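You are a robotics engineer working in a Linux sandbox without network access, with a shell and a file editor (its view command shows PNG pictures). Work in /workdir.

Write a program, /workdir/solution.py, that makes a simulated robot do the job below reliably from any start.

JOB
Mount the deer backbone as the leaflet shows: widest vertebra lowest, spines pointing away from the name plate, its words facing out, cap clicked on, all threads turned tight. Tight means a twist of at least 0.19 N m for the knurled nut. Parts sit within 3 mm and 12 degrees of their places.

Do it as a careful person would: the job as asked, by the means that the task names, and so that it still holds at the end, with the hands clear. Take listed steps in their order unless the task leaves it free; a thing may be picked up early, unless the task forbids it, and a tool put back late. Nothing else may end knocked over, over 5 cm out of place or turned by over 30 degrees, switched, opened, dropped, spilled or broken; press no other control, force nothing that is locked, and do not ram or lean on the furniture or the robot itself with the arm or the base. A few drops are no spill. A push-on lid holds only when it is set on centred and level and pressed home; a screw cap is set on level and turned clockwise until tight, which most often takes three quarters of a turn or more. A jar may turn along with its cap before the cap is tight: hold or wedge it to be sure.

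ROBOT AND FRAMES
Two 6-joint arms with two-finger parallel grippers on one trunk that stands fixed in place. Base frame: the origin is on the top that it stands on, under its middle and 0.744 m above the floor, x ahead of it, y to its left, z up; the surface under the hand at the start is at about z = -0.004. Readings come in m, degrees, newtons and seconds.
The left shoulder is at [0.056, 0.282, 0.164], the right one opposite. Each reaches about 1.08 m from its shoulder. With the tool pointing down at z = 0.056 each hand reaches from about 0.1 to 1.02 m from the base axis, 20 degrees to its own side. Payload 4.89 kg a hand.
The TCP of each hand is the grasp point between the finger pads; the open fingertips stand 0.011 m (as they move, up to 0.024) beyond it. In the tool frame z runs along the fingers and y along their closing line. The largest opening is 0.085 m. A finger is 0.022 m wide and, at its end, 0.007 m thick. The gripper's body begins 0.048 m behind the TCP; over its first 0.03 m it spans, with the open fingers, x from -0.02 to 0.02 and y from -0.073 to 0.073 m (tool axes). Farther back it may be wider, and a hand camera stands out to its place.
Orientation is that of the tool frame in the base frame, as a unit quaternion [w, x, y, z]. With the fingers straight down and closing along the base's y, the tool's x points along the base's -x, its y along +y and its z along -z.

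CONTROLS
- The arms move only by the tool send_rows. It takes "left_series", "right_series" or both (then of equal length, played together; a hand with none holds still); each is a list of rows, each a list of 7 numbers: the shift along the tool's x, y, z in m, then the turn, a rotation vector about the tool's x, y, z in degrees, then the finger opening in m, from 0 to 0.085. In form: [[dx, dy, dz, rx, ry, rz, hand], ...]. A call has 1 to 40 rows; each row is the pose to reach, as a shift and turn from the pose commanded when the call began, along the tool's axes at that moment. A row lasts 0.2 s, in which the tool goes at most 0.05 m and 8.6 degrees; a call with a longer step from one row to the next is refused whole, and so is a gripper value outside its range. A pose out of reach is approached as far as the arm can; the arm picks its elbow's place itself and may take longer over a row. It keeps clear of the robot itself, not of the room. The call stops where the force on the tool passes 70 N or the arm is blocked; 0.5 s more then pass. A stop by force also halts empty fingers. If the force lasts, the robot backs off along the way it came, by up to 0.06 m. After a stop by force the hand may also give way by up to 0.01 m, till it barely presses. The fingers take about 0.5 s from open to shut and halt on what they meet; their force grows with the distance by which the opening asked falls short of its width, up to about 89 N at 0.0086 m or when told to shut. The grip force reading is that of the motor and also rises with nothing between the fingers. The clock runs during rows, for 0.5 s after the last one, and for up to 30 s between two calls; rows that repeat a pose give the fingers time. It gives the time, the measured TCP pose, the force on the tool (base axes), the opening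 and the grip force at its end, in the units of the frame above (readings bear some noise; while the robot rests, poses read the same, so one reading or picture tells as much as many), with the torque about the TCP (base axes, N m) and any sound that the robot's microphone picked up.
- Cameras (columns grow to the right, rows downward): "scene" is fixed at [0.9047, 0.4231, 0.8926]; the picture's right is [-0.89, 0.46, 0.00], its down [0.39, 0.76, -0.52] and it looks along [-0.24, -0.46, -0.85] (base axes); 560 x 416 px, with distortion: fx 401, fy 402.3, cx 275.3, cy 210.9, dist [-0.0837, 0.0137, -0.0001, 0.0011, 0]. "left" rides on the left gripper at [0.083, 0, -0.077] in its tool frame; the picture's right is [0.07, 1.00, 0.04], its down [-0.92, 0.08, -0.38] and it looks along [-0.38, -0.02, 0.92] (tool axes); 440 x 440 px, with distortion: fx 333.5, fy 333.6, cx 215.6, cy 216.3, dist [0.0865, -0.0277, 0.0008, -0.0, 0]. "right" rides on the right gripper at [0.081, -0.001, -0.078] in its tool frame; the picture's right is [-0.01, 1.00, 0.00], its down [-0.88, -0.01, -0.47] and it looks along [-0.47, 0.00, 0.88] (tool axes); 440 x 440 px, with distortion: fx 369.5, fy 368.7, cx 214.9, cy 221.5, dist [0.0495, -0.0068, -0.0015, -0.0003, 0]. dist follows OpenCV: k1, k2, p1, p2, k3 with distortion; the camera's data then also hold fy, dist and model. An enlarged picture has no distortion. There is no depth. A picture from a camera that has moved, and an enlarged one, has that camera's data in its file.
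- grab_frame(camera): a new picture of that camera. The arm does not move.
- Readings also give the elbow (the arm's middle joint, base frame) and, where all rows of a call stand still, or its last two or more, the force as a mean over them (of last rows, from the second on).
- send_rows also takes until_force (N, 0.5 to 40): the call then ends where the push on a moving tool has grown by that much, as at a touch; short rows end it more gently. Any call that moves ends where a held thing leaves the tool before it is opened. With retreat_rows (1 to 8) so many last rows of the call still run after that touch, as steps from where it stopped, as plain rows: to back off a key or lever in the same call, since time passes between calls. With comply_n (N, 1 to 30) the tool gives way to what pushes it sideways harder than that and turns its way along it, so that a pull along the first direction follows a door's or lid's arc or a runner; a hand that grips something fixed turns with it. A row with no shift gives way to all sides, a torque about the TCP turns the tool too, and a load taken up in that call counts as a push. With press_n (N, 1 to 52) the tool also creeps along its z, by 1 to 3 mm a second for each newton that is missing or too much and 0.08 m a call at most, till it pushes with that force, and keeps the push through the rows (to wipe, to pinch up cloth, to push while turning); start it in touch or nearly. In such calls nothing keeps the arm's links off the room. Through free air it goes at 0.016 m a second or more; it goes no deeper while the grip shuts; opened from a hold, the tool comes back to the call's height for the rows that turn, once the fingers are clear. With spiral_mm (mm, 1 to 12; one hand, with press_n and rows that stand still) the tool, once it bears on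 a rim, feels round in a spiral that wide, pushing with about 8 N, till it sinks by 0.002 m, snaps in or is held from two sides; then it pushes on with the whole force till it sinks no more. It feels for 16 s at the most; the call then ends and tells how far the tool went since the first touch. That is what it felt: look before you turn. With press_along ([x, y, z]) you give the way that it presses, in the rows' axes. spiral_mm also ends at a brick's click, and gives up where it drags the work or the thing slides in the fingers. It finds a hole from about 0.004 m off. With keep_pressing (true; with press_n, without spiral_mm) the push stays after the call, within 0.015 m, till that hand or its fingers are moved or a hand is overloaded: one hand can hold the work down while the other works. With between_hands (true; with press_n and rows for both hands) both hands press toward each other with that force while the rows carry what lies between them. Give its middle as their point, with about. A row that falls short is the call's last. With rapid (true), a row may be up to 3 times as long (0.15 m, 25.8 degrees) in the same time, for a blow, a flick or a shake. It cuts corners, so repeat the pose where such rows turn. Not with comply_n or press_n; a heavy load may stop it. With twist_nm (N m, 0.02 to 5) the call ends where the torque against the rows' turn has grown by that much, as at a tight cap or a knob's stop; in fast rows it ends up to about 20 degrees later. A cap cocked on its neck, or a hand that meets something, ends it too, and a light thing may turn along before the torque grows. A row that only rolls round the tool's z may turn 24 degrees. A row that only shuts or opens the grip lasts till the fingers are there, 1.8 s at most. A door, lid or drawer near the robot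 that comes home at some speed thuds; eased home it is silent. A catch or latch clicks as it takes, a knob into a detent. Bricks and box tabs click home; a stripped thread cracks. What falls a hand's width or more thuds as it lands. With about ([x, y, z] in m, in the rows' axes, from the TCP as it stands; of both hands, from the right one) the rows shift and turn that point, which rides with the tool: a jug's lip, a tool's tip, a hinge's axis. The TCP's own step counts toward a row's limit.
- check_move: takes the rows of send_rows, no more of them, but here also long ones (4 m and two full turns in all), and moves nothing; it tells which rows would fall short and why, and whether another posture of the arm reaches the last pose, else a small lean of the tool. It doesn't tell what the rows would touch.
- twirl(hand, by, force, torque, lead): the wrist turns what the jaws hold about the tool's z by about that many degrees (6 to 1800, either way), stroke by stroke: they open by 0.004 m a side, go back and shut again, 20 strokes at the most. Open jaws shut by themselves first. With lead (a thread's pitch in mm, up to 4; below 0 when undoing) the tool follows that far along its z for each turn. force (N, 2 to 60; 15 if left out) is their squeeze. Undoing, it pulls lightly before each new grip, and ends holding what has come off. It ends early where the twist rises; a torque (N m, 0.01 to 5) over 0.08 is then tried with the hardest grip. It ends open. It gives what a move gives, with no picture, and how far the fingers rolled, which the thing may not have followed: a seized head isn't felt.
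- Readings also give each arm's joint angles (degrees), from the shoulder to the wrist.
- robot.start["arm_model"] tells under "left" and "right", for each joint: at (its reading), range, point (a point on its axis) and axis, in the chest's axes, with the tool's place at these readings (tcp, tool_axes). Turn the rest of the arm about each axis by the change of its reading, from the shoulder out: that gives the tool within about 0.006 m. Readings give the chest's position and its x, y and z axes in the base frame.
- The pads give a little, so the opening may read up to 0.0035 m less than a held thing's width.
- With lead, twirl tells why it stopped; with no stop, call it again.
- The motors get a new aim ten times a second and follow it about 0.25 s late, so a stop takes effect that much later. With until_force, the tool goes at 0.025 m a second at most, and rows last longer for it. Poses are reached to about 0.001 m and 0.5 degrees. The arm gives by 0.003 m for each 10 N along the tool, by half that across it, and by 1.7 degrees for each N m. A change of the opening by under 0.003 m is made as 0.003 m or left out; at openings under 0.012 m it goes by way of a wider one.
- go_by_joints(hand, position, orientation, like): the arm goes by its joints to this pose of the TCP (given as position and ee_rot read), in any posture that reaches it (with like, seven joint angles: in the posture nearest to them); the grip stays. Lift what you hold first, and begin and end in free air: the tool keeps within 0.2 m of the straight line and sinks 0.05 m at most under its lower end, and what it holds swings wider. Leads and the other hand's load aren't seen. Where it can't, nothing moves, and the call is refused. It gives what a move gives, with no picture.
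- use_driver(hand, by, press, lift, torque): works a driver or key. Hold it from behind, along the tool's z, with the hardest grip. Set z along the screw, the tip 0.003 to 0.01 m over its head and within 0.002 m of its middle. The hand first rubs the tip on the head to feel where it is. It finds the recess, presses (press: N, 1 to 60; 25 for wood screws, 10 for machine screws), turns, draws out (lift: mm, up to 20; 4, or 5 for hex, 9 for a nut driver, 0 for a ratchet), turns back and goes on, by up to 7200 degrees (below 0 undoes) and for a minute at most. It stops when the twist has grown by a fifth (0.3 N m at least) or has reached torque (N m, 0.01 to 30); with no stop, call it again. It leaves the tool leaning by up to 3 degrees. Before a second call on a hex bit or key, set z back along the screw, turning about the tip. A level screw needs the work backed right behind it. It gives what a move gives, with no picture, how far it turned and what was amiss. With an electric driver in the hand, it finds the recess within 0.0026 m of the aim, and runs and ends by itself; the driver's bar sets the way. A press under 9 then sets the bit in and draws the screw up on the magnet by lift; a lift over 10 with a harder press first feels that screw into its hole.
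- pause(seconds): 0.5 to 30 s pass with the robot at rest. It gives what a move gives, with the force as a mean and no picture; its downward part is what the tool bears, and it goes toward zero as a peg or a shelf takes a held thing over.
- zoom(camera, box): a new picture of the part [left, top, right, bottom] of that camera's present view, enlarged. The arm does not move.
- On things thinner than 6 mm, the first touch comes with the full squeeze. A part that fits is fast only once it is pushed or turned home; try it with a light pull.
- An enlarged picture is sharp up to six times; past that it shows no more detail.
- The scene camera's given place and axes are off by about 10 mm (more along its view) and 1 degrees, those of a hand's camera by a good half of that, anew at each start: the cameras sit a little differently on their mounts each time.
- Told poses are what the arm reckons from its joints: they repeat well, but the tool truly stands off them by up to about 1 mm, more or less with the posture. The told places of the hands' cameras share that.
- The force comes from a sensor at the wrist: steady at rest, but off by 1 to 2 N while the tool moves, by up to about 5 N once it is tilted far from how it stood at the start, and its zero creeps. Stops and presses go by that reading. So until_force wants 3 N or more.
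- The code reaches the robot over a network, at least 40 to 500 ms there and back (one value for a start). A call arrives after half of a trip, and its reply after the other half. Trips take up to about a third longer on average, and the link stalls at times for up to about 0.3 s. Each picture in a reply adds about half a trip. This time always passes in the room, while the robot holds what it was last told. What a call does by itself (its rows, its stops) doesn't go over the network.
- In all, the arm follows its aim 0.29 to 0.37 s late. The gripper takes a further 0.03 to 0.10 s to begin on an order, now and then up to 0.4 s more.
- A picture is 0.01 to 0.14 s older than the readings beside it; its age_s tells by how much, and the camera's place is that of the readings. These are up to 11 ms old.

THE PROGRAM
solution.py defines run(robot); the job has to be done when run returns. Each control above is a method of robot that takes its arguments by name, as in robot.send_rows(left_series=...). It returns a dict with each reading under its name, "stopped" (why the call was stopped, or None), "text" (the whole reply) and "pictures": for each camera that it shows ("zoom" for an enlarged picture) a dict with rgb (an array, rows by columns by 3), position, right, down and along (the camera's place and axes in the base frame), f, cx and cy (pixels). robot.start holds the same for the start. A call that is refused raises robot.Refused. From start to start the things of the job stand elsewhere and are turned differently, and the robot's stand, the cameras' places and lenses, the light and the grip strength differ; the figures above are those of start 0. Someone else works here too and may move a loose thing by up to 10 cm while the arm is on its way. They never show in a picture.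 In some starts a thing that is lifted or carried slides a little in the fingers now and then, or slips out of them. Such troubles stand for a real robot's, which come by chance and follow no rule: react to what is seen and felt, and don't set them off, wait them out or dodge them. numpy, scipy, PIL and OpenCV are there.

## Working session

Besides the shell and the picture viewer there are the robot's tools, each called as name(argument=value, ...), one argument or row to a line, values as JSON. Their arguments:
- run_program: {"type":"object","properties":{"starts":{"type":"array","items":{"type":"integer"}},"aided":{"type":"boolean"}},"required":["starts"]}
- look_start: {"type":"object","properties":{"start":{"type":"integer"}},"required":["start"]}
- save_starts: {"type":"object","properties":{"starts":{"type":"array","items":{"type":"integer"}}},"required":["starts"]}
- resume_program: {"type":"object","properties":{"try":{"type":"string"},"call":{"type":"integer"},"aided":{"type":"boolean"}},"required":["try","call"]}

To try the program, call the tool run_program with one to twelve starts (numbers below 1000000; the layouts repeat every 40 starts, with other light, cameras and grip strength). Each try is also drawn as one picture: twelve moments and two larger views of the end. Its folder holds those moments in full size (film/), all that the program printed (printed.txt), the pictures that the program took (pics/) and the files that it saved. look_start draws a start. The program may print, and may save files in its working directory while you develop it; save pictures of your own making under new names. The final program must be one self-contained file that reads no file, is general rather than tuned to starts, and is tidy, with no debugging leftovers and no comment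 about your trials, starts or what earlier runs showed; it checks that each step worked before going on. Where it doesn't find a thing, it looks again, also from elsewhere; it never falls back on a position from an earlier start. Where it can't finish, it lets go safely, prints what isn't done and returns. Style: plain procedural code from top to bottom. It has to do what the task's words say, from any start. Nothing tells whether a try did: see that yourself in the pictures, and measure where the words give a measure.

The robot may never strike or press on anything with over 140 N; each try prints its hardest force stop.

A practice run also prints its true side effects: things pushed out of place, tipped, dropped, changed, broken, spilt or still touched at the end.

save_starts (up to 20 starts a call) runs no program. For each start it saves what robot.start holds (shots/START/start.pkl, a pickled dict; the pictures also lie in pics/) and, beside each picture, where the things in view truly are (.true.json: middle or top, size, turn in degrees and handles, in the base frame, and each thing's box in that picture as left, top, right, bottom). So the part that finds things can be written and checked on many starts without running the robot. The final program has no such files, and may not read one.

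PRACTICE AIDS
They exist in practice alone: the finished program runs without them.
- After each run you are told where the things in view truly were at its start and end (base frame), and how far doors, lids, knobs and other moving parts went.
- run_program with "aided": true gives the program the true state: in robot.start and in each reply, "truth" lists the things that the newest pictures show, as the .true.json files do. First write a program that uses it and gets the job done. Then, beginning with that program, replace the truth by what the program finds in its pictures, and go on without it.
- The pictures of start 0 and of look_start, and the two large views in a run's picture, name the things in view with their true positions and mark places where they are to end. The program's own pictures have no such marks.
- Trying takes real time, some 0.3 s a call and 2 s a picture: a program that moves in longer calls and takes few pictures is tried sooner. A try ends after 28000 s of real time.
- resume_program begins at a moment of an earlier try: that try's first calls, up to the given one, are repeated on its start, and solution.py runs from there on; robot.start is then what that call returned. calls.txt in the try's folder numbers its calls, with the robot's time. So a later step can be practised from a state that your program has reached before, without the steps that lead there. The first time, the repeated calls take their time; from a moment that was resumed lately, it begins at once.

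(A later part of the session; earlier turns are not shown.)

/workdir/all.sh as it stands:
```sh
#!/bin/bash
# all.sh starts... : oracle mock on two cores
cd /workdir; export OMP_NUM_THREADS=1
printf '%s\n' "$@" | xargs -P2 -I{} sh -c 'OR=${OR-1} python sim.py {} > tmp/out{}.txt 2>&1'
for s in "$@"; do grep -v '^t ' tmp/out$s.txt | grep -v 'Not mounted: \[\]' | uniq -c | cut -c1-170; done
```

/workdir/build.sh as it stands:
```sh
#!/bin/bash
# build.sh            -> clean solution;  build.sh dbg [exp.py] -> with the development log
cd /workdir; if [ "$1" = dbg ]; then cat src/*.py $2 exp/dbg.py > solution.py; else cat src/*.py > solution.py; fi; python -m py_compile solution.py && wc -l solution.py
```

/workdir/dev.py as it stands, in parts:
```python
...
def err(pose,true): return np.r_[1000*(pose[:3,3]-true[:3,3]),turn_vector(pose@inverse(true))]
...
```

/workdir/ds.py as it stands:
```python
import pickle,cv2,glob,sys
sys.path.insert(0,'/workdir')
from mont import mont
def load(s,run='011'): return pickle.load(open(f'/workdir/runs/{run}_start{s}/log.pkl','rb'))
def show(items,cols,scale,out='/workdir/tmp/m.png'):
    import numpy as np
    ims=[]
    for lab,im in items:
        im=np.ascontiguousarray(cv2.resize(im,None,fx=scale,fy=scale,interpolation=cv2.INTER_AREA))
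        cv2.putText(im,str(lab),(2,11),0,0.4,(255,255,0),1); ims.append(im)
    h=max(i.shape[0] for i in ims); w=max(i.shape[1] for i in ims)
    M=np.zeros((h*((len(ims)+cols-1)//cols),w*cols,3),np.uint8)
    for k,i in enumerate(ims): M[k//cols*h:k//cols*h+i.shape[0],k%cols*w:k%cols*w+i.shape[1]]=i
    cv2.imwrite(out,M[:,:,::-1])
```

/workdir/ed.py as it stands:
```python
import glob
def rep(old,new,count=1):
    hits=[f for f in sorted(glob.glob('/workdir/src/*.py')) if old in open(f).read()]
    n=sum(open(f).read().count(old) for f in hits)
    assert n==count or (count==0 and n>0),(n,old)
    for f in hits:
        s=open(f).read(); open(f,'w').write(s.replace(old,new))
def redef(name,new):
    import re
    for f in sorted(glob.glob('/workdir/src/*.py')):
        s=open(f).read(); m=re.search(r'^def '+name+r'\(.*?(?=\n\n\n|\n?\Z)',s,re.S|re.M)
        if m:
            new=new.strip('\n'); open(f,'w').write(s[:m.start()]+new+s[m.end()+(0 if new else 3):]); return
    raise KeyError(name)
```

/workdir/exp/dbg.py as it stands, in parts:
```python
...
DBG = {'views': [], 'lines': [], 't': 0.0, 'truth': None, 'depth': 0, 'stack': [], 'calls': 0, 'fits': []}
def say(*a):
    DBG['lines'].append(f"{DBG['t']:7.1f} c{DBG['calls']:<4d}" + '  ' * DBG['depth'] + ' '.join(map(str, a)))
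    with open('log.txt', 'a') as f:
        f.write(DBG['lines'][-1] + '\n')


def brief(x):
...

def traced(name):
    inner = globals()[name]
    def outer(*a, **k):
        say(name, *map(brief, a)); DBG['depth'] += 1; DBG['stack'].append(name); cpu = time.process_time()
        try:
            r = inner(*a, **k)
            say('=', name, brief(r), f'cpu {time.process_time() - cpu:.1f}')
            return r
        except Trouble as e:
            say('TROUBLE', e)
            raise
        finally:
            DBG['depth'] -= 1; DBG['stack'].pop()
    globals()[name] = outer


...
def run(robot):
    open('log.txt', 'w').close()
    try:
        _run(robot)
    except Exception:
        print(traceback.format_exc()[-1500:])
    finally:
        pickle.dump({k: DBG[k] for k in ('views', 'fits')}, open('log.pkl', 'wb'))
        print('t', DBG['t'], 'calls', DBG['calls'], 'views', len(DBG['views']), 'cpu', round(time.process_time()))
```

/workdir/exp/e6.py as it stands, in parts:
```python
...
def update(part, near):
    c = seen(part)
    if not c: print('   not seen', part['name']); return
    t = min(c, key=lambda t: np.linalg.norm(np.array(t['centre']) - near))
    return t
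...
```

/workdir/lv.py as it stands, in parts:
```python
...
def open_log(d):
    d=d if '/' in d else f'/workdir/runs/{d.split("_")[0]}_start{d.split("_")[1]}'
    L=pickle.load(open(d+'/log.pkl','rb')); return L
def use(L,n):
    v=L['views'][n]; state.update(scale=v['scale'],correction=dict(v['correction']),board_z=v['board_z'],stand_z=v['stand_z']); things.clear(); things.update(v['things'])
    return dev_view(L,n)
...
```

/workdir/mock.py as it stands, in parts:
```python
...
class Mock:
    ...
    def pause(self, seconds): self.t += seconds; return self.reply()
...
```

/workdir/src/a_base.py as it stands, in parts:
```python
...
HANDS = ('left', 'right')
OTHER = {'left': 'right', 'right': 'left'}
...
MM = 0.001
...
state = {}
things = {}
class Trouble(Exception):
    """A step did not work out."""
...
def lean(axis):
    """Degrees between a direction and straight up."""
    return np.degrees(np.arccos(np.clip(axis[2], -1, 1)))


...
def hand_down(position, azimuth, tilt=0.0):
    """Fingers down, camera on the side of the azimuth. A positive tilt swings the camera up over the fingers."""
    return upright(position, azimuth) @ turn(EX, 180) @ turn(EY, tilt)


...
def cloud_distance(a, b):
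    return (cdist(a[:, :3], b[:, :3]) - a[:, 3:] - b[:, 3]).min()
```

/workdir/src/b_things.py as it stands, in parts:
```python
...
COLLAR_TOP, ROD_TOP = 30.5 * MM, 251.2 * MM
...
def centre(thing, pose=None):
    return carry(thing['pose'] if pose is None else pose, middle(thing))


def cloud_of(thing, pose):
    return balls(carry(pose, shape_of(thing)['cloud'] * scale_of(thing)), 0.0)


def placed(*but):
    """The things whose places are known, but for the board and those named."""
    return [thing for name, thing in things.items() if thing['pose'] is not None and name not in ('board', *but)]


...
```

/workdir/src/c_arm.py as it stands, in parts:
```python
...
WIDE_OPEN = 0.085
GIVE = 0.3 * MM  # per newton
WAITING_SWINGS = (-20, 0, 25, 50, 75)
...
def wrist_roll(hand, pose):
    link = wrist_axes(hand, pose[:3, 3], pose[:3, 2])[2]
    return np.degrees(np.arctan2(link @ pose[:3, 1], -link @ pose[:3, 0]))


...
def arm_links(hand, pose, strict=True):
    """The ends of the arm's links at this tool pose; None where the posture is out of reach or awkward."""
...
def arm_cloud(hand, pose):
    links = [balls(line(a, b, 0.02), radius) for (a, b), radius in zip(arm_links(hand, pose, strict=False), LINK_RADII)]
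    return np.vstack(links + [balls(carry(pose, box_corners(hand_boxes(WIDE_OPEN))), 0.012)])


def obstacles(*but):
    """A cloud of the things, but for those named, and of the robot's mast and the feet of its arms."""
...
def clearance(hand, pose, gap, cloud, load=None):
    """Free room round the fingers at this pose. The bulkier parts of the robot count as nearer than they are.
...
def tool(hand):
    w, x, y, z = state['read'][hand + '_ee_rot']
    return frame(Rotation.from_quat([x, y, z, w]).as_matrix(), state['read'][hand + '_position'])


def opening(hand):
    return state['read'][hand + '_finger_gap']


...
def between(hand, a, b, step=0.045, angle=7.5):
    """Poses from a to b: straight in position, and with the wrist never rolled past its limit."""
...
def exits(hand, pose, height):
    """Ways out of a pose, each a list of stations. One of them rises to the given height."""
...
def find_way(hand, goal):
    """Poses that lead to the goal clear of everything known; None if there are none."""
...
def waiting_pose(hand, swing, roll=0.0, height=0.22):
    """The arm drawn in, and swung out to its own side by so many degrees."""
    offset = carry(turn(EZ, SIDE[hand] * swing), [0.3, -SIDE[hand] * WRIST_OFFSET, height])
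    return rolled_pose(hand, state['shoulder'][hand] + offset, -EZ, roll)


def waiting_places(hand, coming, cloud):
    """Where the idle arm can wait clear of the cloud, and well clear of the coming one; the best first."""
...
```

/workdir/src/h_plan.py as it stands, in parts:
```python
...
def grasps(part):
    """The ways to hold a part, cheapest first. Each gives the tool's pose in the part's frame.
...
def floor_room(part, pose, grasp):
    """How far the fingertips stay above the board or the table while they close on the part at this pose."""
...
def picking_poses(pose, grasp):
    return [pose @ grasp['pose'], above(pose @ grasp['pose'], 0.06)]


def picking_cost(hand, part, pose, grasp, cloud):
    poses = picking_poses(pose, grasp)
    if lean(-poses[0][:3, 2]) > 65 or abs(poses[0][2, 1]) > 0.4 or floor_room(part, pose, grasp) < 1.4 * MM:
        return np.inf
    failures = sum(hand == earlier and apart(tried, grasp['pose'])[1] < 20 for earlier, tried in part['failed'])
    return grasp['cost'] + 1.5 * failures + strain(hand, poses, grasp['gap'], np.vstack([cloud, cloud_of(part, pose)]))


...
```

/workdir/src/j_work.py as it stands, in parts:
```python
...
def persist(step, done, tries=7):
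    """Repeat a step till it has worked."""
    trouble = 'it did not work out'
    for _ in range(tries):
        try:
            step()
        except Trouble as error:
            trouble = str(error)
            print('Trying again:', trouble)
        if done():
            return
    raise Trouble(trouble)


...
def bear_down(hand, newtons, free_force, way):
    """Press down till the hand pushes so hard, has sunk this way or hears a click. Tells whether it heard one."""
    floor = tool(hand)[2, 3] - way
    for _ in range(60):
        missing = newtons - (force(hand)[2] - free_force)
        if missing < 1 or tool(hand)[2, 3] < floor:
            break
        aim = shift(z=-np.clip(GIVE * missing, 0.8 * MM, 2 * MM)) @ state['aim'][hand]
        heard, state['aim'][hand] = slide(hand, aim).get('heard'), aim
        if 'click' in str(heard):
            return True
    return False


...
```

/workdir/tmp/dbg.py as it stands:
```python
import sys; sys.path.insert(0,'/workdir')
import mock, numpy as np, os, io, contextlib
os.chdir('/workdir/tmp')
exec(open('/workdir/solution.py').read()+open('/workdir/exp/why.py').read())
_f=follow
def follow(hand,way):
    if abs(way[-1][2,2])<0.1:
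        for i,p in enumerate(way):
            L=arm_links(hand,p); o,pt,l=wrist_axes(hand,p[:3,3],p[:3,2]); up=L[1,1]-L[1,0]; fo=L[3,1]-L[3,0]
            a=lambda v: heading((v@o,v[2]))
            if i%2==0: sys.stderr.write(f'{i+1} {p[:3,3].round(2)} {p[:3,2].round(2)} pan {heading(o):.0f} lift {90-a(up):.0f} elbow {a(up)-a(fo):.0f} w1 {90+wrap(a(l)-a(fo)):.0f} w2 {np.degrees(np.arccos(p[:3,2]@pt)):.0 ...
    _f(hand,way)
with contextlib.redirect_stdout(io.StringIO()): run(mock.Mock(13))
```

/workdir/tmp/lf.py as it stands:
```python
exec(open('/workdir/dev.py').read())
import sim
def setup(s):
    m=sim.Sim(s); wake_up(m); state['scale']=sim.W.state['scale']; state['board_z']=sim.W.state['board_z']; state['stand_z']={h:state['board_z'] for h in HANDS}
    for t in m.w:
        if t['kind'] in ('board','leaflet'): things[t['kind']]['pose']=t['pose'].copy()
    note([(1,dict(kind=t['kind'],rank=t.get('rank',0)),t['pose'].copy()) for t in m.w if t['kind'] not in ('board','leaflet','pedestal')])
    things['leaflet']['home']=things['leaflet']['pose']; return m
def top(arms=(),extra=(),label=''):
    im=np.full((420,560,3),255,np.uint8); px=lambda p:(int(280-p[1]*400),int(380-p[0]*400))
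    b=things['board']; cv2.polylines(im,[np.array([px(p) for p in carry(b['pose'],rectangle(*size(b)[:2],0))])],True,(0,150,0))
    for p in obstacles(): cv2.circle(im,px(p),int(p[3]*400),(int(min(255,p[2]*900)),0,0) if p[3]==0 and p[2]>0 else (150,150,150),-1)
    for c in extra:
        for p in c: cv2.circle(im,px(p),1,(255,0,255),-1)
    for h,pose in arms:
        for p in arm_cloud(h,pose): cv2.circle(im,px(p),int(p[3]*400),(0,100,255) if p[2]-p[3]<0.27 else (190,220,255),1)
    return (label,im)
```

View /workdir/tmp/m.png

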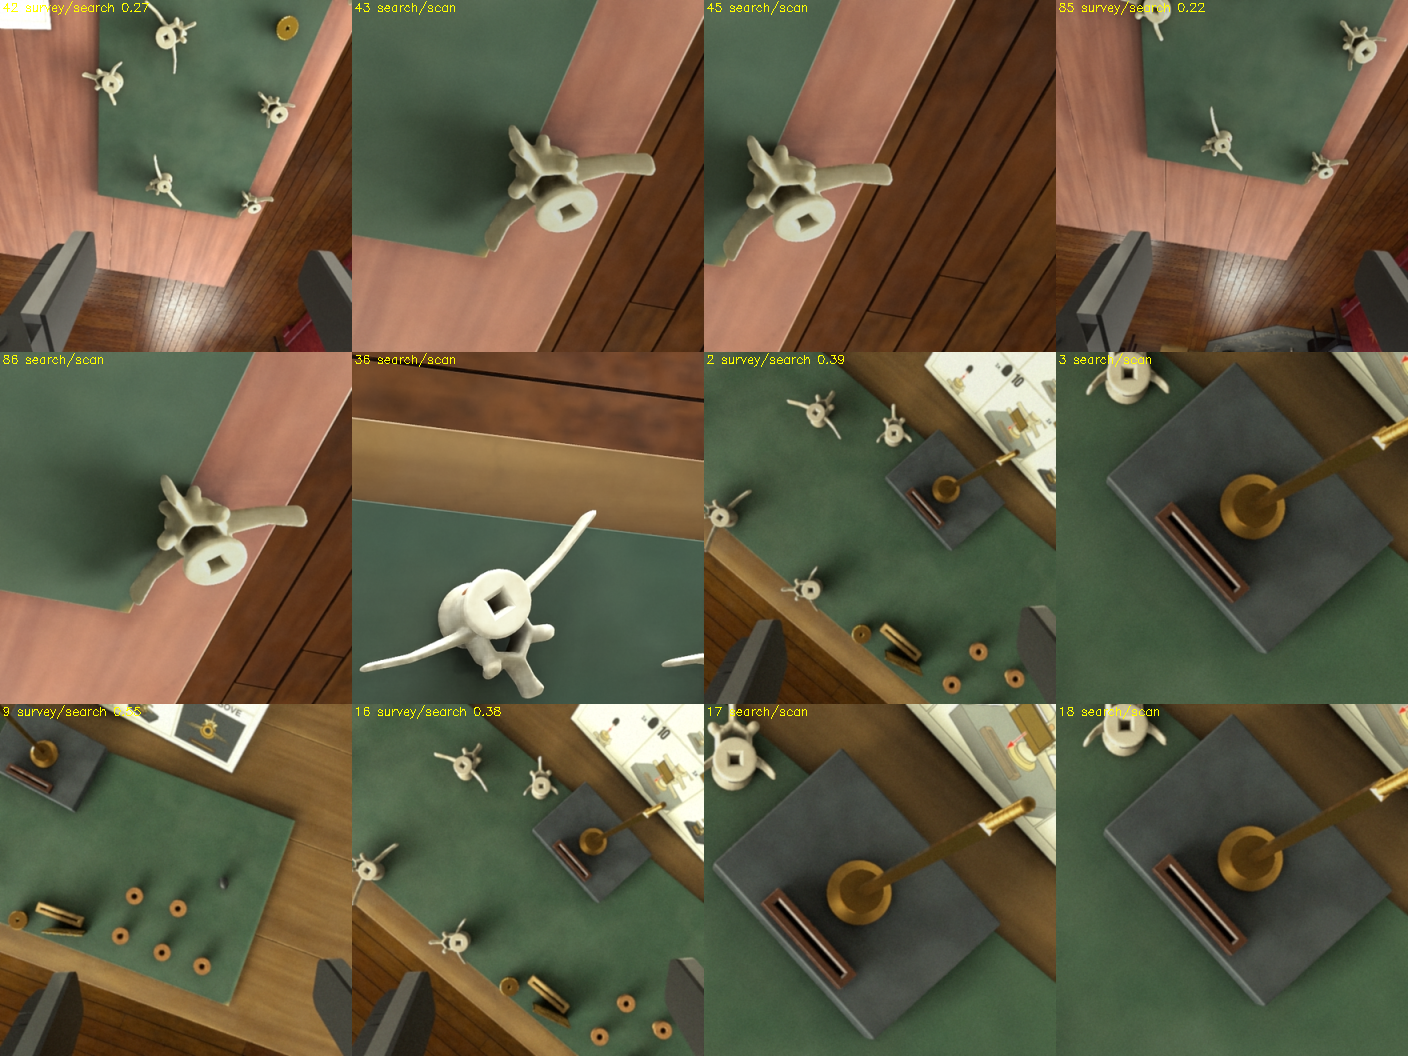

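```bash
cd /workdir && cp -r src old/src4 && cat > res.py <<'E'
# res.py RUN_START CALL [extra.py] : build a dbg solution that goes on from that call with the logged state
import sys,pickle,base64,re,os,zlib,numpy as np
run,s=sys.argv[1].split('_'); c=int(sys.argv[2]); d=f'/workdir/runs/{run}_start{s}'
L=pickle.load(open(d+'/log.pkl','rb'))
t=max(float(l.split()[0]) for l in open(d+'/log.txt') if re.match(r'\s*[\d.]+ c\d+',l) and int(re.match(r'\s*[\d.]+ c(\d+)',l).group(1))<=c)
later=[v for v in L['views'] if v['t']>t]
v=later[0] if later else L['views'][-1]
if 'fixed' in L: fixed=L['fixed']
else:
    exec(open('/workdir/dev.py').read()); wake_up(mock.Mock(int(s)))
    fixed={k:state[k] for k in ('shoulder','mount')}; fixed['lens']={h:{k:(np.zeros_like(x) if k=='rgb' else x) for k,x in p.items() if k in ('rgb','f','cx','cy','dist')} for h,p in state['lens'].items()}
blob=dict(things=v['things'],state=dict(fixed,**{k:v[k] for k in ('scale','correction','board_z','stand_z')}))
print({n:(t['mounted'],t.get('tight'),t['pose'] is not None) for n,t in v['things'].items()})
open('/workdir/exp/_resume.py','w').write(f'''

import base64, pickle, zlib
def wake_up(robot):
    blob = pickle.loads(zlib.decompress(base64.b64decode({base64.b64encode(zlib.compress(pickle.dumps(blob)))!r})))
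    state.clear(); things.clear(); things.update(blob['things']); state.update(blob['state'])
    state.update(robot=robot, load=dict.fromkeys(HANDS), read={{k: v for k, v in robot.pause(seconds=0.5).items() if k.startswith(HANDS)}})
    state['aim'] = {{hand: tool(hand) for hand in HANDS}}
    state['gap'] = {{hand: min(WIDE_OPEN, opening(hand)) for hand in HANDS}}
def survey(): pass
'''+(open(sys.argv[3]).read() if len(sys.argv)>3 else ''))
os.system('/workdir/build.sh dbg exp/_resume.py')
E
python - <<'E'
from ed import *
rep("GIVE = 0.3 * MM  # per newton","GIVE = 0.5 * MM  # per newton")
rep("if 'click' in str(heard):","if 'click' in str(heard) or 'snap' in str(heard):")
rep('''    trouble = 'it did not work out'
    for _ in range(tries):
        try:
            step()
        except Trouble as error:
            trouble = str(error)
            print('Trying again:', trouble)
        if done():
            return
    raise Trouble(trouble)''','''    trouble = 'it did not work out'
    for _ in range(tries):
        try:
            if not done():
                step()
        except Trouble as error:
            trouble = str(error)
            print('Trying again:', trouble)
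    if not done():
        raise Trouble(trouble)''')
s=open('exp/dbg.py').read()
s=s.replace("pickle.dump({k: DBG[k] for k in ('views', 'fits')}, open('log.pkl', 'wb'))","""fixed = {k: state[k] for k in ('shoulder', 'mount')}
        fixed['lens'] = {h: {k: (np.zeros_like(x) if k == 'rgb' else x) for k, x in p.items() if k in ('rgb', 'f', 'cx', 'cy', 'dist')} for h, p in state['lens'].items()}
        pickle.dump(dict({k: DBG[k] for k in ('views', 'fits')}, fixed=fixed, things=things), open('log.pkl', 'wb'))""")
open('exp/dbg.py','w').write(s)
E
grep -n "click_cap$" runs/016_start4/log.txt runs/016_start7/log.txt runs/016_start13/log.txt; tail -3 runs/016_start4/calls.txt | cut -c1-200;  python res.py 016_4 572
```

```text
runs/016_start4/log.txt:1080:  904.1 c572 click_cap
runs/016_start4/log.txt:1109:  927.8 c591 click_cap
runs/016_start7/log.txt:1128:  913.7 c615 click_cap
runs/016_start7/log.txt:1161:  939.5 c638 click_cap
runs/016_start13/log.txt:1182: 1068.0 c633 click_cap
runs/016_start13/log.txt:1221: 1098.2 c658 click_cap
606 968.8 s zoom
607 971.0 s send_rows
608 971.2 s zoom
1947 solution.py
{'vertebra 1': (True, None, True), 'cork disc 1': (True, None, True), 'vertebra 2': (True, None, True), 'cork disc 2': (True, None, True), 'vertebra 3': (True, None, True), 'cork disc 3': (True, None, True), 'vertebra 4': (True, None, True), 'cork disc 4': (True, None, True), 'vertebra 5': (True, None, True), 'cork disc 5': (True, None, True), 'vertebra 6': (True, None, True), 'nut': (True, np.True_, True), 'cap': (True, None, True), 'name plate': (False, None, True), 'stand': (False, None, True), 'holder': (False, None, False), 'board': (False, None, True), 'leaflet': (False, None, True)}
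```

```bash
cd /workdir && export OMP_NUM_THREADS=1; ls tmp/bl*.pkl; python - <<'E'
exec(open('dev.py').read())
import json
for s in [*range(17),18,19]:
    T={}
    for f in glob.glob(f'shots/{s}/pics/*.true.json'):
        j=json.load(open(f)); j=j if isinstance(j,list) else j.get('things',j)
        for t in j: T[t['name']]=t
    st=[t for t in T.values() if 'slate' in t['name']][0]; k=st['size'][2]/0.2513
    b=[t for t in T.values() if 'board' in t['name']]; l=[t for t in T.values() if 'leaflet' in t['name']]
    print(s,round(k,3),'stand',st['centre'][:2],st['yaw'],'| board',[(t['centre'][:2],t['yaw'],(np.array(t['size'][:2])/k).round(3).tolist()) for t in b],'| leaf',[(t['centre'][:2],t['yaw']) for t in l])
E
```

```text
tmp/bl1.pkl
tmp/bl12.pkl
tmp/bl13.pkl
tmp/bl18.pkl
tmp/bl3.pkl
tmp/bl4.pkl
tmp/bl5.pkl
tmp/bl7.pkl
tmp/bl8.pkl
0 1.003 stand [0.494, -0.058] -166.0 | board [([0.532, -0.071], 103.0, [0.823, 0.304])] | leaf []
1 0.999 stand [0.334, -0.078] 73.0 | board [([0.416, -0.022], 124.0, [0.824, 0.304])] | leaf []
2 0.987 stand [0.505, 0.045] -35.0 | board [([0.498, -0.074], 82.0, [0.824, 0.304])] | leaf []
3 0.995 stand [0.529, -0.02] -36.0 | board [([0.497, -0.016], 89.0, [0.824, 0.305])] | leaf []
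4 0.983 stand [0.47, -0.07] 103.0 | board [([0.48, -0.052], 93.0, [0.822, 0.303])] | leaf []
5 0.951 stand [0.532, -0.033] -91.0 | board [([0.483, -0.112], 79.0, [0.824, 0.304])] | leaf []
6 1.011 stand [0.398, -0.088] -73.0 | board [([0.401, -0.061], 129.0, [0.825, 0.305])] | leaf []
7 0.999 stand [0.386, -0.17] 79.0 | board [] | leaf [([0.188, -0.088], 80.0)]
8 0.943 stand [0.279, 0.072] 60.0 | board [([0.467, -0.056], 123.0, [0.823, 0.303])] | leaf []
9 1.003 stand [0.438, 0.088] -122.0 | board [] | leaf []
10 0.987 stand [0.566, -0.117] 13.0 | board [([0.527, -0.12], 98.0, [0.825, 0.304])] | leaf []
11 0.951 stand [0.548, -0.047] 94.0 | board [([0.546, -0.075], 88.0, [0.822, 0.304])] | leaf []
12 0.971 stand [0.381, -0.059] 145.0 | board [] | leaf [([0.241, -0.293], 134.0)]
13 0.995 stand [0.428, 0.086] -53.0 | board [([0.508, -0.091], 93.0, [0.823, 0.304])] | leaf []
14 0.971 stand [0.263, -0.025] -75.0 | board [([0.413, -0.027], 131.0, [0.825, 0.305])] | leaf []
15 0.987 stand [0.433, -0.049] 80.0 | board [([0.527, -0.098], 88.0, [0.824, 0.304])] | leaf []
16 1.011 stand [0.247, 0.047] 89.0 | board [([0.424, -0.023], 126.0, [0.825, 0.305])] | leaf []
18 1.019 stand [0.459, -0.156] 85.0 | board [] | leaf [([0.217, -0.12], 83.0)]
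19 0.987 stand [0.511, -0.084] 82.0 | board [([0.5, -0.097], 96.0, [0.824, 0.304])] | leaf []
```

```bash
cd /workdir && export OMP_NUM_THREADS=1; cat > tmp/cal.py <<'E'
exec(open('/workdir/lv.py').read().split("if __name__")[0])
for r in sys.argv[1:]:
    L=open_log(r); F=[f for f in L['fits'] if f['by']=='calibrate'][2::3]
    st=[t for v in L['views'] for t in v['truth'] or [] if 'slate' in t['name']][0]
    for f in F:
        n=max(f['views'])+1; v=use(L,n); h=L['views'][f['views'][0]]['hand']
        print(r,h,'n',len(f['views']),'scale %.3f true %.3f'%(state['scale'],st['size'][2]/0.2513),'z %.1f true %.1f'%(f['pose'][2,3]*1000,st['foot_top_z'][0]*1000),'top err %.1f'%(1000*(f['pose'][2,3]+ROD_TOP*state['scale']-st['foot_top_z'][1])),'xy',(1000*(f['pose'][:2,3]-st['centre'][:2])).round(1),'corr',err(state['correction'][h],np.eye(4)).round(1),f['support'].round(1))
E
python tmp/cal.py 016_0 016_2 016_3 016_4 016_7 016_13
```

```text
016_0 left n 13 scale 0.997 true 1.003 z 6.1 true 5.0 top err 0.5 xy [-1.3  0.3] corr [ 5.3 -0.8  4.7  0.5 -0.1 -0.1] [0.7 0.7 0.7 0.7 0.7 0.7 0.7 0.7 0.7 0.5 0.8 0.6 0.7]
016_0 right n 13 scale 0.997 true 1.003 z 6.9 true 5.0 top err 1.2 xy [-1.1  0.2] corr [-0.6 -3.8 -2.  -0.7 -0.1 -0.7] [0.7 0.7 0.7 0.6 0.6 0.7 0.7 0.7 0.7 0.7 0.8 0.8 0.8]
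016_2 left n 13 scale 0.980 true 0.987 z 2.7 true 0.0 top err 0.9 xy [-0.9  0.5] corr [-2.6 -0.5  1.8 -0.1 -0.4  0.7] [0.6 0.7 0.6 0.7 0.7 0.7 0.6 0.6 0.6 0.7 0.8 0.5 0.5]
016_2 right n 13 scale 0.980 true 0.987 z 2.4 true 0.0 top err 0.6 xy [-0.1  0.5] corr [ 4.6  1.5 -3.1 -0.  -0.  -0. ] [0.6 0.7 0.6 0.7 0.8 0.7 0.6 0.7 0.7 0.6 0.9 0.8 0.6]
016_3 left n 13 scale 1.017 true 0.995 z -3.9 true 3.0 top err -1.6 xy [-0.8  0.4] corr [ 1.8 -1.   1.6  0.1 -0.1 -0.3] [0.8 0.8 0.7 0.6 0.8 0.7 0.7 0.8 0.7 0.8 0.8 0.7 0.7]
016_3 right n 13 scale 1.017 true 0.995 z -3.0 true 3.0 top err -0.6 xy [-0.4  0. ] corr [ 6.1  1.3 -5.8 -0.2  0.5 -0.1] [0.7 0.7 0.7 0.6 0.8 0.7 0.7 0.7 0.7 0.6 0.8 0.7 0.7]
016_4 left n 13 scale 0.982 true 0.983 z 0.0 true 0.0 top err 0.6 xy [-0.1 -0.5] corr [-0.7  5.6  5.  -0.3  0.4 -0.1] [0.7 0.8 0.7 0.7 0.6 0.8 0.8 0.8 0.7 0.6 0.9 0.8 0.8]
016_4 right n 13 scale 0.982 true 0.983 z -0.3 true 0.0 top err 0.3 xy [ 0.  -0.5] corr [-4.9  0.2 -3.2 -0.3  0.4 -0.4] [0.7 0.7 0.7 0.7 0.6 0.7 0.7 0.8 0.7 0.7 0.8 0.7 0.8]
016_7 left n 1 scale 1.007 true 0.999 z 3.2 true 8.0 top err -2.8 xy [8.5 3. ] corr [0. 0. 0. 0. 0. 0.] [0.5]
016_7 right n 13 scale 0.994 true 0.999 z 9.9 true 8.0 top err 0.6 xy [0.1 0.2] corr [ 0.4 -0.6  7.8 -0.1 -0.2 -0.1] [0.7 0.6 0.6 0.6 0.7 0.7 0.7 0.6 0.7 0.8 0.8 0.7 0.8]
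016_7 left n 13 scale 0.994 true 0.999 z 10.1 true 8.0 top err 0.8 xy [ 0.7 -0.1] corr [-4.7  0.1 -4.2  0.7 -0.  -0.3] [0.6 0.6 0.6 0.6 0.6 0.6 0.6 0.7 0.6 0.7 0.7 0.7 0.7]
016_13 left n 13 scale 0.998 true 0.995 z 2.4 true 4.0 top err -0.9 xy [0.5 0.9] corr [-7.5 -2.4  7.  -0.   0.1  0.1] [0.8 0.7 0.7 0.6 0.8 0.7 0.8 0.6 0.7 0.6 0.9 0.7 0.7]
016_13 right n 13 scale 0.998 true 0.995 z 3.0 true 4.0 top err -0.4 xy [1.1 0.8] corr [ 4.3  1.9 11.9  0.4  0.1  0.2] [0.7 0.7 0.7 0.7 0.8 0.7 0.7 0.7 0.7 0.6 0.8 0.7 0.7]
```

```bash
cd /workdir && export OMP_NUM_THREADS=1; cat > tmp/why.py <<'E'
exec(open('/workdir/lv.py').read().split("if __name__")[0])
exec(open('/workdir/tmp/lf.py').read().split('import sim')[1]); import sim, collections
def restore(r,n=-1):
    L=open_log(r); wake_up(mock.Mock(int(r.split('_')[1])%40)); v=use(L,n if n>=0 else len(L['views'])+n); return L,v
def why(part):
    cloud=obstacles(part['name'],*part['movable']); C=collections.Counter()
    for g in grasps(part):
        for h in HANDS:
            P=picking_poses(part['pose'],g)
            r='lean' if lean(-P[0][:3,2])>65 or abs(P[0][2,1])>0.4 else 'floor' if floor_room(part,part['pose'],g)<1.4*MM else 'reach' if any(arm_links(h,p) is None for p in P) else 'room' if picking_cost(h,part,part['pose'],g,cloud)>99 else 'ok'
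            C[h,g['final'],r]+=1
    print(sorted(C.items()))
E
python - <<'E'
exec(open('/workdir/tmp/why.py').read())
out=[]
L,v=restore('016_2'); p=things['cork disc 5']; print(p['pose'].round(3),lean(p['pose'][:3,2]),state['board_z']); why(p); out.append(top(label='2'))
L,v=restore('016_3'); p=things['cap']; print(p['pose'].round(3),lean(p['pose'][:3,2]),state['board_z']); why(p); out.append(top(label='3'))
L,v=restore('016_13')
l=hand_down([.1703,-.0829,.4468],-79); r=hand_down([.3564,-.5637,.3835],-129.9)
print(clearance('left',l,0.085,arm_cloud('right',r)), cloud_distance(arm_cloud('left',l),arm_cloud('right',r)))
E
grep -o "left hand out of reach.*" runs/016_start13/log.txt | cut -c1-400; grep "^ *[0-9.]* c[0-9]* *= recognise.*disc" runs/016_start2/log.txt | head -7 | cut -c1-150
```

```text
[[ 0.45  0.84 -0.32  0.62]
 [-0.9   0.42 -0.16 -0.12]
 [ 0.    0.36  0.93  0.01]
 [ 0.    0.    0.    1.  ]] 21.00964543094255 0.002681547598822706
[(('left', False, 'floor'), 880), (('left', False, 'reach'), 5), (('left', False, 'room'), 555), (('left', True, 'floor'), 400), (('left', True, 'reach'), 14), (('left', True, 'room'), 306), (('right', False, 'floor'), 880), (('right', False, 'reach'), 42), (('right', False, 'room'), 518), (('right', True, 'floor'), 400), (('right', True, 'reach'), 22), (('right', True, 'room'), 298)]
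[[-0.88  0.04 -0.47  0.46]
 [-0.47 -0.07  0.88  0.29]
 [ 0.    1.    0.08 -0.01]
 [ 0.    0.    0.    1.  ]] 85.20207273294436 -0.0039418799502159985
[(('left', False, 'floor'), 160), (('left', False, 'lean'), 1320), (('left', True, 'floor'), 90), (('left', True, 'lean'), 990), (('right', False, 'floor'), 160), (('right', False, 'lean'), 1320), (('right', True, 'floor'), 90), (('right', True, 'lean'), 990)]
0.031057110334311126 0.023057110334311105
left hand out of reach, approached as far as the arm can': 'row 9 (row 9: the arm would meet the other arm; short by 0.03 m and 1.0 degrees)', "left joints allow a turn about the tool's z of": [10.0, 0.0]}
   39.9 c31          = recognise [[0.6341 disc3 <569.3 197.4 12.0 y-150.9 l0.0>]] cpu 0.7
   39.9 c32          = recognise [[0.6316 disc3 <646.9 250.6 8.0 y-91.5 l14.5>]] cpu 1.0
   39.9 c33          = recognise [[0.6685 disc3 <628.5 131.6 10.7 y-0.2 l0.0>]] cpu 1.1
   39.9 c34          = recognise [[0.6727 disc3 <643.2 190.8 7.7 y-31.8 l13.1>]] cpu 1.2
   56.2 c47          = recognise [[0.9601 nut3 <620.9 -125.2 3.3 y-1.2 l0.0>] [0.9278 disc3 <622.7 -123.9 11.9 y-60.4 l21.0>] [0.6607 bone5 <618.1 -12
   56.2 c48          = recognise [[0.6804 disc3 <565.0 134.8 12.9 y28.0 l0.0>]] cpu 1.2
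   99.4 c70          = recognise [[0.6650 disc3 <565.3 138.5 9.9 y-177.8 l0.0>]] cpu 1.2
```

```bash
cd /workdir && export OMP_NUM_THREADS=1; time ./all.sh 1 6 8 12 14 16; python - <<'E'
exec(open('/workdir/tmp/lf.py').read())
out=[]
for s in (1,6,8,12,14,16):
    setup(s); lab,im=top(label=str(s)); px=lambda p:(int(280-p[1]*400),int(380-p[0]*400))
    for t in placed():
        if t['kind'] in('bone','cap','nut'): cv2.putText(im,t['name'][-1] if t['kind']=='bone' else t['kind'],px(centre(t)),0,0.5,(255,0,0),1)
    out.append((lab,im[20:,40:520]))
show(out,3,1)
E
```

```text
      2   SIM released bone from 0.0
      1 Trying again: there is no free way for the arm
      1   SIM released bone from -0.0
      1 Trying again: there is no free way for the arm
      1   SIM released bone from -0.0
      1 Trying again: there is no free way for the arm
      1   SIM released bone from 0.0
      1 Trying again: there is no free way for the arm
      1   SIM released bone from 0.0
      1 Trying again: there is no free way for the arm
      1 Giving up: there is no free way for the arm
      1 Not mounted: ['vertebra 1', 'cork disc 1', 'vertebra 2', 'cork disc 2', 'vertebra 3', 'cork disc 3', 'vertebra 4', 'cork disc 4', 'vertebra 5', 'cork disc 5', 've
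      1 START 1 sim time 253 calls 100 pics 60 cpu 17.0 on 0 leaflet [0. 0.]
      2   SIM released bone from 0.0
      1 Trying again: there is no free way for the arm
      1   SIM released bone from 0.0
      1 Trying again: there is no free way for the arm
      2   SIM released bone from 0.0
      8 Trying again: there is no free way for the arm
      1 Giving up: there is no free way for the arm
      1 Not mounted: ['cork disc 3', 'vertebra 4', 'cork disc 4', 'vertebra 5', 'cork disc 5', 'vertebra 6', 'nut', 'cap', 'name plate']
      1 START 6 sim time 455 calls 185 pics 117 cpu 34.9 on 5 leaflet [0. 0.]
      1   SIM leaflet at [0.09 0.  ]
      5 Trying again: there is no free way for the arm
      1   SIM released cap from 0.0
      1   SIM leaflet at [0. 0.]
      1 START 8 sim time 845 calls 364 pics 185 cpu 53.2 on 14 leaflet [0. 0.]
      1   SIM released disc from -0.0
      1 Trying again: there is no free way for the arm
      1   SIM released bone from 0.0
      1 Trying again: there is no free way for the arm
      1   SIM released bone from 0.0
      1   SIM released bone from -0.0
      7 Trying again: there is no free way for the arm
      1 Giving up: there is no free way for the arm
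      1 Not mounted: ['cap', 'name plate']
      1 START 12 sim time 797 calls 337 pics 182 cpu 46.9 on 12 leaflet [0. 0.]
      7 Trying again: there is no free way for the arm
      1 Giving up: there is no free way for the arm
      1 Not mounted: ['cork disc 3', 'vertebra 4', 'cork disc 4', 'vertebra 5', 'cork disc 5', 'vertebra 6', 'nut', 'cap', 'name plate']
      1 START 14 sim time 287 calls 113 pics 97 cpu 13.9 on 5 leaflet [0. 0.]
      2   SIM released bone from 0.0
      7 Trying again: there is no free way for the arm
      1 Giving up: there is no free way for the arm
      1 Not mounted: ['cap', 'name plate']
      1 START 16 sim time 733 calls 309 pics 167 cpu 58.9 on 12 leaflet [0. 0.]
real	2m23.089s
user	3m46.965s
sys	0m1.406s
```

View /workdir/tmp/m.png

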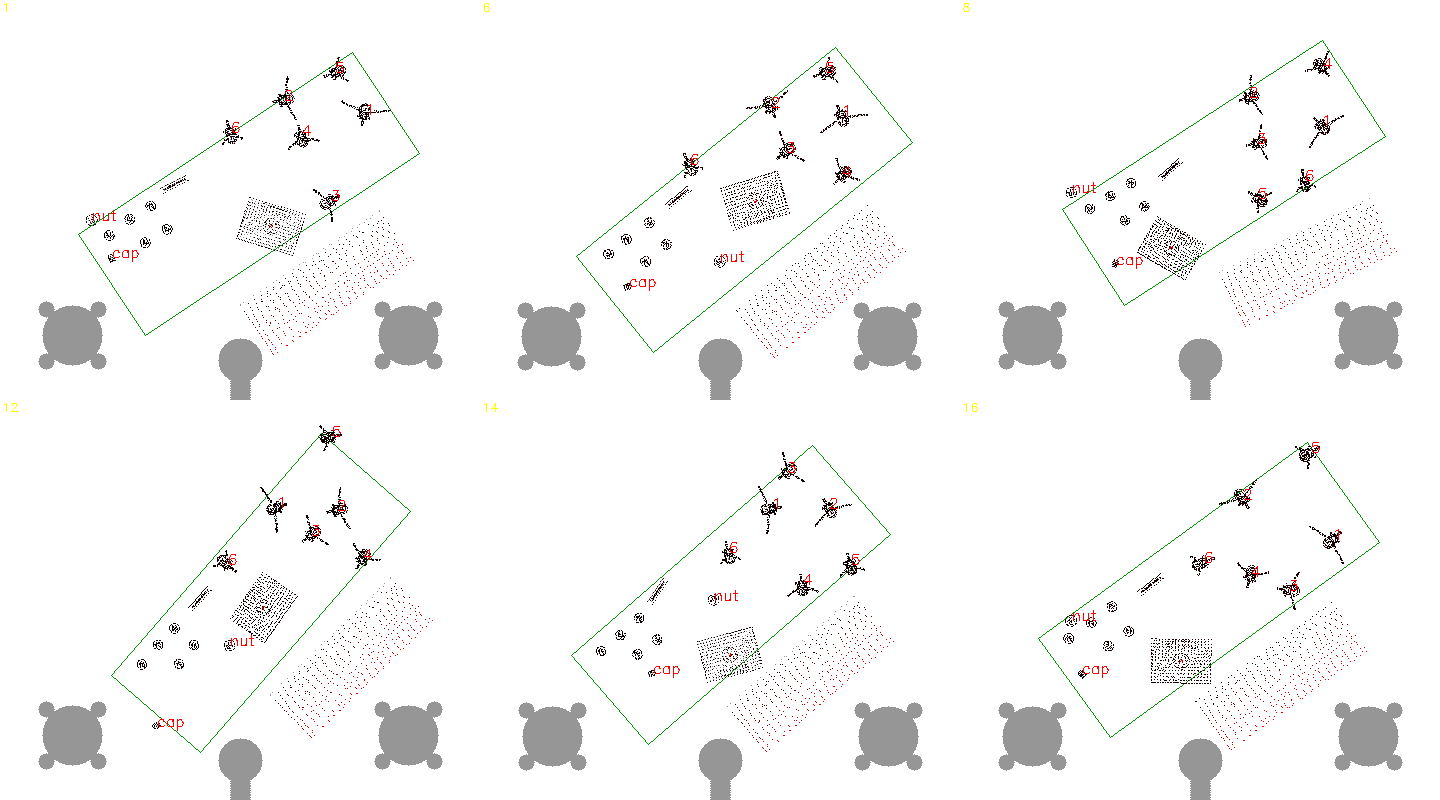

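```bash
cd /workdir && export OMP_NUM_THREADS=1; python - <<'E'
s=open('exp/dbg.py').read()
s=s.replace("def traced(name):",'''_travel_to = travel_to
def travel_to(hand, goal):
    try:
        return _travel_to(hand, goal)
    except Trouble:
        cloud = obstacles(); o = OTHER[hand]
        say('NOWAY', hand, brief(tool(hand)), 'roll %.0f' % wrist_roll(hand, tool(hand)), '->', brief(goal), 'roll %.0f' % wrist_roll(hand, goal), 'room %.4f' % clearance(hand, goal, state['gap'][hand], cloud, state['load'][hand]),
            'other', brief(tool(o)), [round(cloud_distance(arm_cloud(o, waiting_pose(o, w)), arm_cloud(hand, goal)), 3) for w in WAITING_SWINGS], len(waiting_places(o, arm_cloud(hand, goal), cloud)))
        pickle.dump((hand, goal, {k: v for k, v in state.items() if k not in ('robot', 'lens')}, things), open(f"noway{DBG['calls']}.pkl", 'wb'))
        raise


def traced(name):''')
open('exp/dbg.py','w').write(s)
E
./all.sh 1 6 8 12 14 16 >/dev/null; for s in 1 6 8 12 14 16; do echo == $s; grep NOWAY tmp/s$s/log.txt | sed 's/np.float64//g; s/  */ /g' | awk '{k=$(NF-12) $13 $14} !seen[k]++' | head -3| cut -c1-260; done
```

```text
== 1
 110.0 c76 NOWAY left <559.1 -310.5 81.9 y119.9 l180.0> roll 13 -> <329.9 -106.0 286.8 y73.0 l180.0> roll 57 room 0.0150 other <360.0 -286.2 384.1 y-84.9 l180.0> [(-0.018), (0.014), (0.161), (0.137), (0.092)] 1
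== 6
 107.5 c75 NOWAY left <162.7 106.3 91.8 y-179.9 l180.0> roll -48 -> <402.3 -116.0 299.7 y107.0 l179.9> roll 28 room 0.0150 other <295.9 -191.3 384.0 y-67.8 l180.0> [(0.006), (0.005), (0.14), (0.178), (0.141)] 0
 210.8 c139 NOWAY left <631.0 -127.0 91.2 y-67.0 l180.0> roll -147 -> <402.7 -115.8 299.5 y107.0 l180.0> roll 28 room 0.0150 other <359.9 -285.8 384.0 y-87.8 l180.0> [(0.006), (0.006), (0.14), (0.178), (0.142)] 0
 334.5 c219 NOWAY left <589.0 -166.1 91.3 y179.9 l179.9> roll -38 -> <403.2 -115.8 299.3 y107.0 l180.0> roll 28 room 0.0150 other <359.9 -285.8 384.0 y-87.7 l180.0> [(0.007), (0.006), (0.14), (0.179), (0.142)] 0
== 8
 657.2 c431 NOWAY right <281.0 201.7 138.8 y159.9 l158.1> roll 70 -> <235.2 213.9 92.8 y-22.0 l145.0> roll -82 room 0.0198 other <296.3 191.4 383.9 y-100.0 l180.0> [(0.034), (-0.01), (-0.064), (-0.077), (-0.015)] 1
== 12
 270.8 c190 NOWAY right <239.0 245.0 90.7 y-121.0 l180.0> roll 5 -> <405.3 -45.0 280.5 y-150.0 l180.0> roll 2 room 0.0204 other <360.3 286.1 383.8 y-170.8 l180.0> [(0.104), (0.161), (0.297), (0.281), (0.248)] 5
 339.6 c234 NOWAY left <501.0 -305.0 84.8 y59.0 l180.0> roll 71 -> <405.8 -72.4 282.6 y145.0 l180.0> roll -7 room 0.0150 other <360.2 -286.0 384.0 y-172.3 l180.0> [(0.035), (0.052), (0.184), (0.204), (0.171)] 2
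 752.2 c481 NOWAY right <127.0 188.9 129.6 y160.1 l158.0> roll 82 -> <82.0 215.9 81.7 y-63.0 l160.0> roll -35 room 0.0212 other <267.3 675.1 383.8 y-5.0 l180.0> [(-0.061), (-0.066), (-0.089), (-0.027), (0.017)] 0
== 14
 248.9 c179 NOWAY right <307.9 273.3 135.9 y139.9 l157.9> roll 93 -> <272.0 297.0 87.7 y-120.0 l180.0> roll 3 room 0.0526 other <388.7 425.1 384.1 y178.1 l180.0> [(-0.007), (0.031), (0.008), (-0.04), (-0.034)] 0
 261.1 c191 NOWAY right <307.9 273.3 136.0 y139.9 l157.9> roll 93 -> <272.0 297.0 87.7 y-60.0 l180.0> roll -57 room 0.0527 other <388.7 425.1 384.1 y178.1 l180.0> [(-0.007), (0.031), (0.006), (-0.026), (-0.032)] 0
== 16
 686.0 c443 NOWAY right <261.8 281.1 335.7 y159.9 l158.0> roll 75 -> <221.0 300.3 96.7 y-139.0 l160.0> roll 22 room 0.0502 other <355.7 563.5 384.0 y-30.0 l180.0> [(-0.039), (-0.034), (-0.021), (-0.048), (-0.059)] 0
```

```bash
cd /workdir && export OMP_NUM_THREADS=1; cat > tmp/nw.py <<'E'
exec(open('/workdir/tmp/why.py').read())
def load_nw(f):
    hand,goal,st,th=pickle.load(open(f,'rb')); state.update(st); things.clear(); things.update(th); return hand,goal
def blame(hand,pose,load=None,gap=0.06):
    if arm_links(hand,pose) is None: return 'REACH'
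    o=OTHER[hand]; C={t['name']:cloud_of(t,t['pose']) for t in placed()}; C['other']=arm_cloud(o,tool(o)); C['fixed']=obstacles(*things)
    r,n=min((clearance(hand,pose,gap,c,load),n) for n,c in C.items()); return f'{n}:{r*1000:.0f}'
def trace(hand,stations,load=None):
    return ' '.join(k for k,_ in itertools.groupby(blame(hand,p,load) for a,b in itertools.pairwise(stations) for p in [a]+(between(hand,a,b,0.04,15) or [])))
E
python - <<'E'
exec(open('/workdir/tmp/nw.py').read())
for f in ('s1/noway76','s12/noway190','s12/noway234','s8/noway431'):
    hand,goal=load_nw(f'/workdir/tmp/{f}.pkl'); o=OTHER[hand]
    W=waiting_places(o,arm_cloud(hand,goal),obstacles())
    print(f,hand,[(w[:3,3].round(2).tolist(),find_way(o,w) is not None) for w in W], find_way(hand,goal) is not None)
    print('  idle',trace(o,[tool(o),W[0]]))
    print('  out',trace(hand,[tool(hand)]+exits(hand,tool(hand),0)[2],state['load'][hand]))
    print('  in',trace(hand,[goal]+exits(hand,goal,0)[2],state['load'][hand]))
E
```

```text
s1/noway76 left [([0.36, -0.29, 0.38], True)] False
  idle other:54
  out other:31 other:10 other:-4 other:-2 other:0 other:9 other:15 other:-8
  in stand:15 stand:36 other:49
s12/noway190 right [([0.36, 0.29, 0.38], True), ([0.3, 0.19, 0.38], True), ([0.39, 0.43, 0.38], True), ([0.36, 0.56, 0.38], True), ([0.27, 0.68, 0.38], True)] False
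  idle other:51
  out other:35 other:1 other:-31 other:-49 other:-51 other:-49
  in stand:20 stand:43 stand:68
s12/noway234 left [([0.36, -0.29, 0.38], True), ([0.3, -0.19, 0.38], True)] False
  idle other:31
  out other:12 other:-4 other:-21 other:-24 other:-33 other:-29 other:-26 other:-15
  in stand:15 stand:40 other:55
s8/noway431 right [([0.3, 0.19, 0.38], True)] False
  idle other:-21
  out other:-46 other:-55 other:-57 other:-55 other:-47 other:-46
  in cap:20 other:10 other:-2 other:-15 other:-16
```

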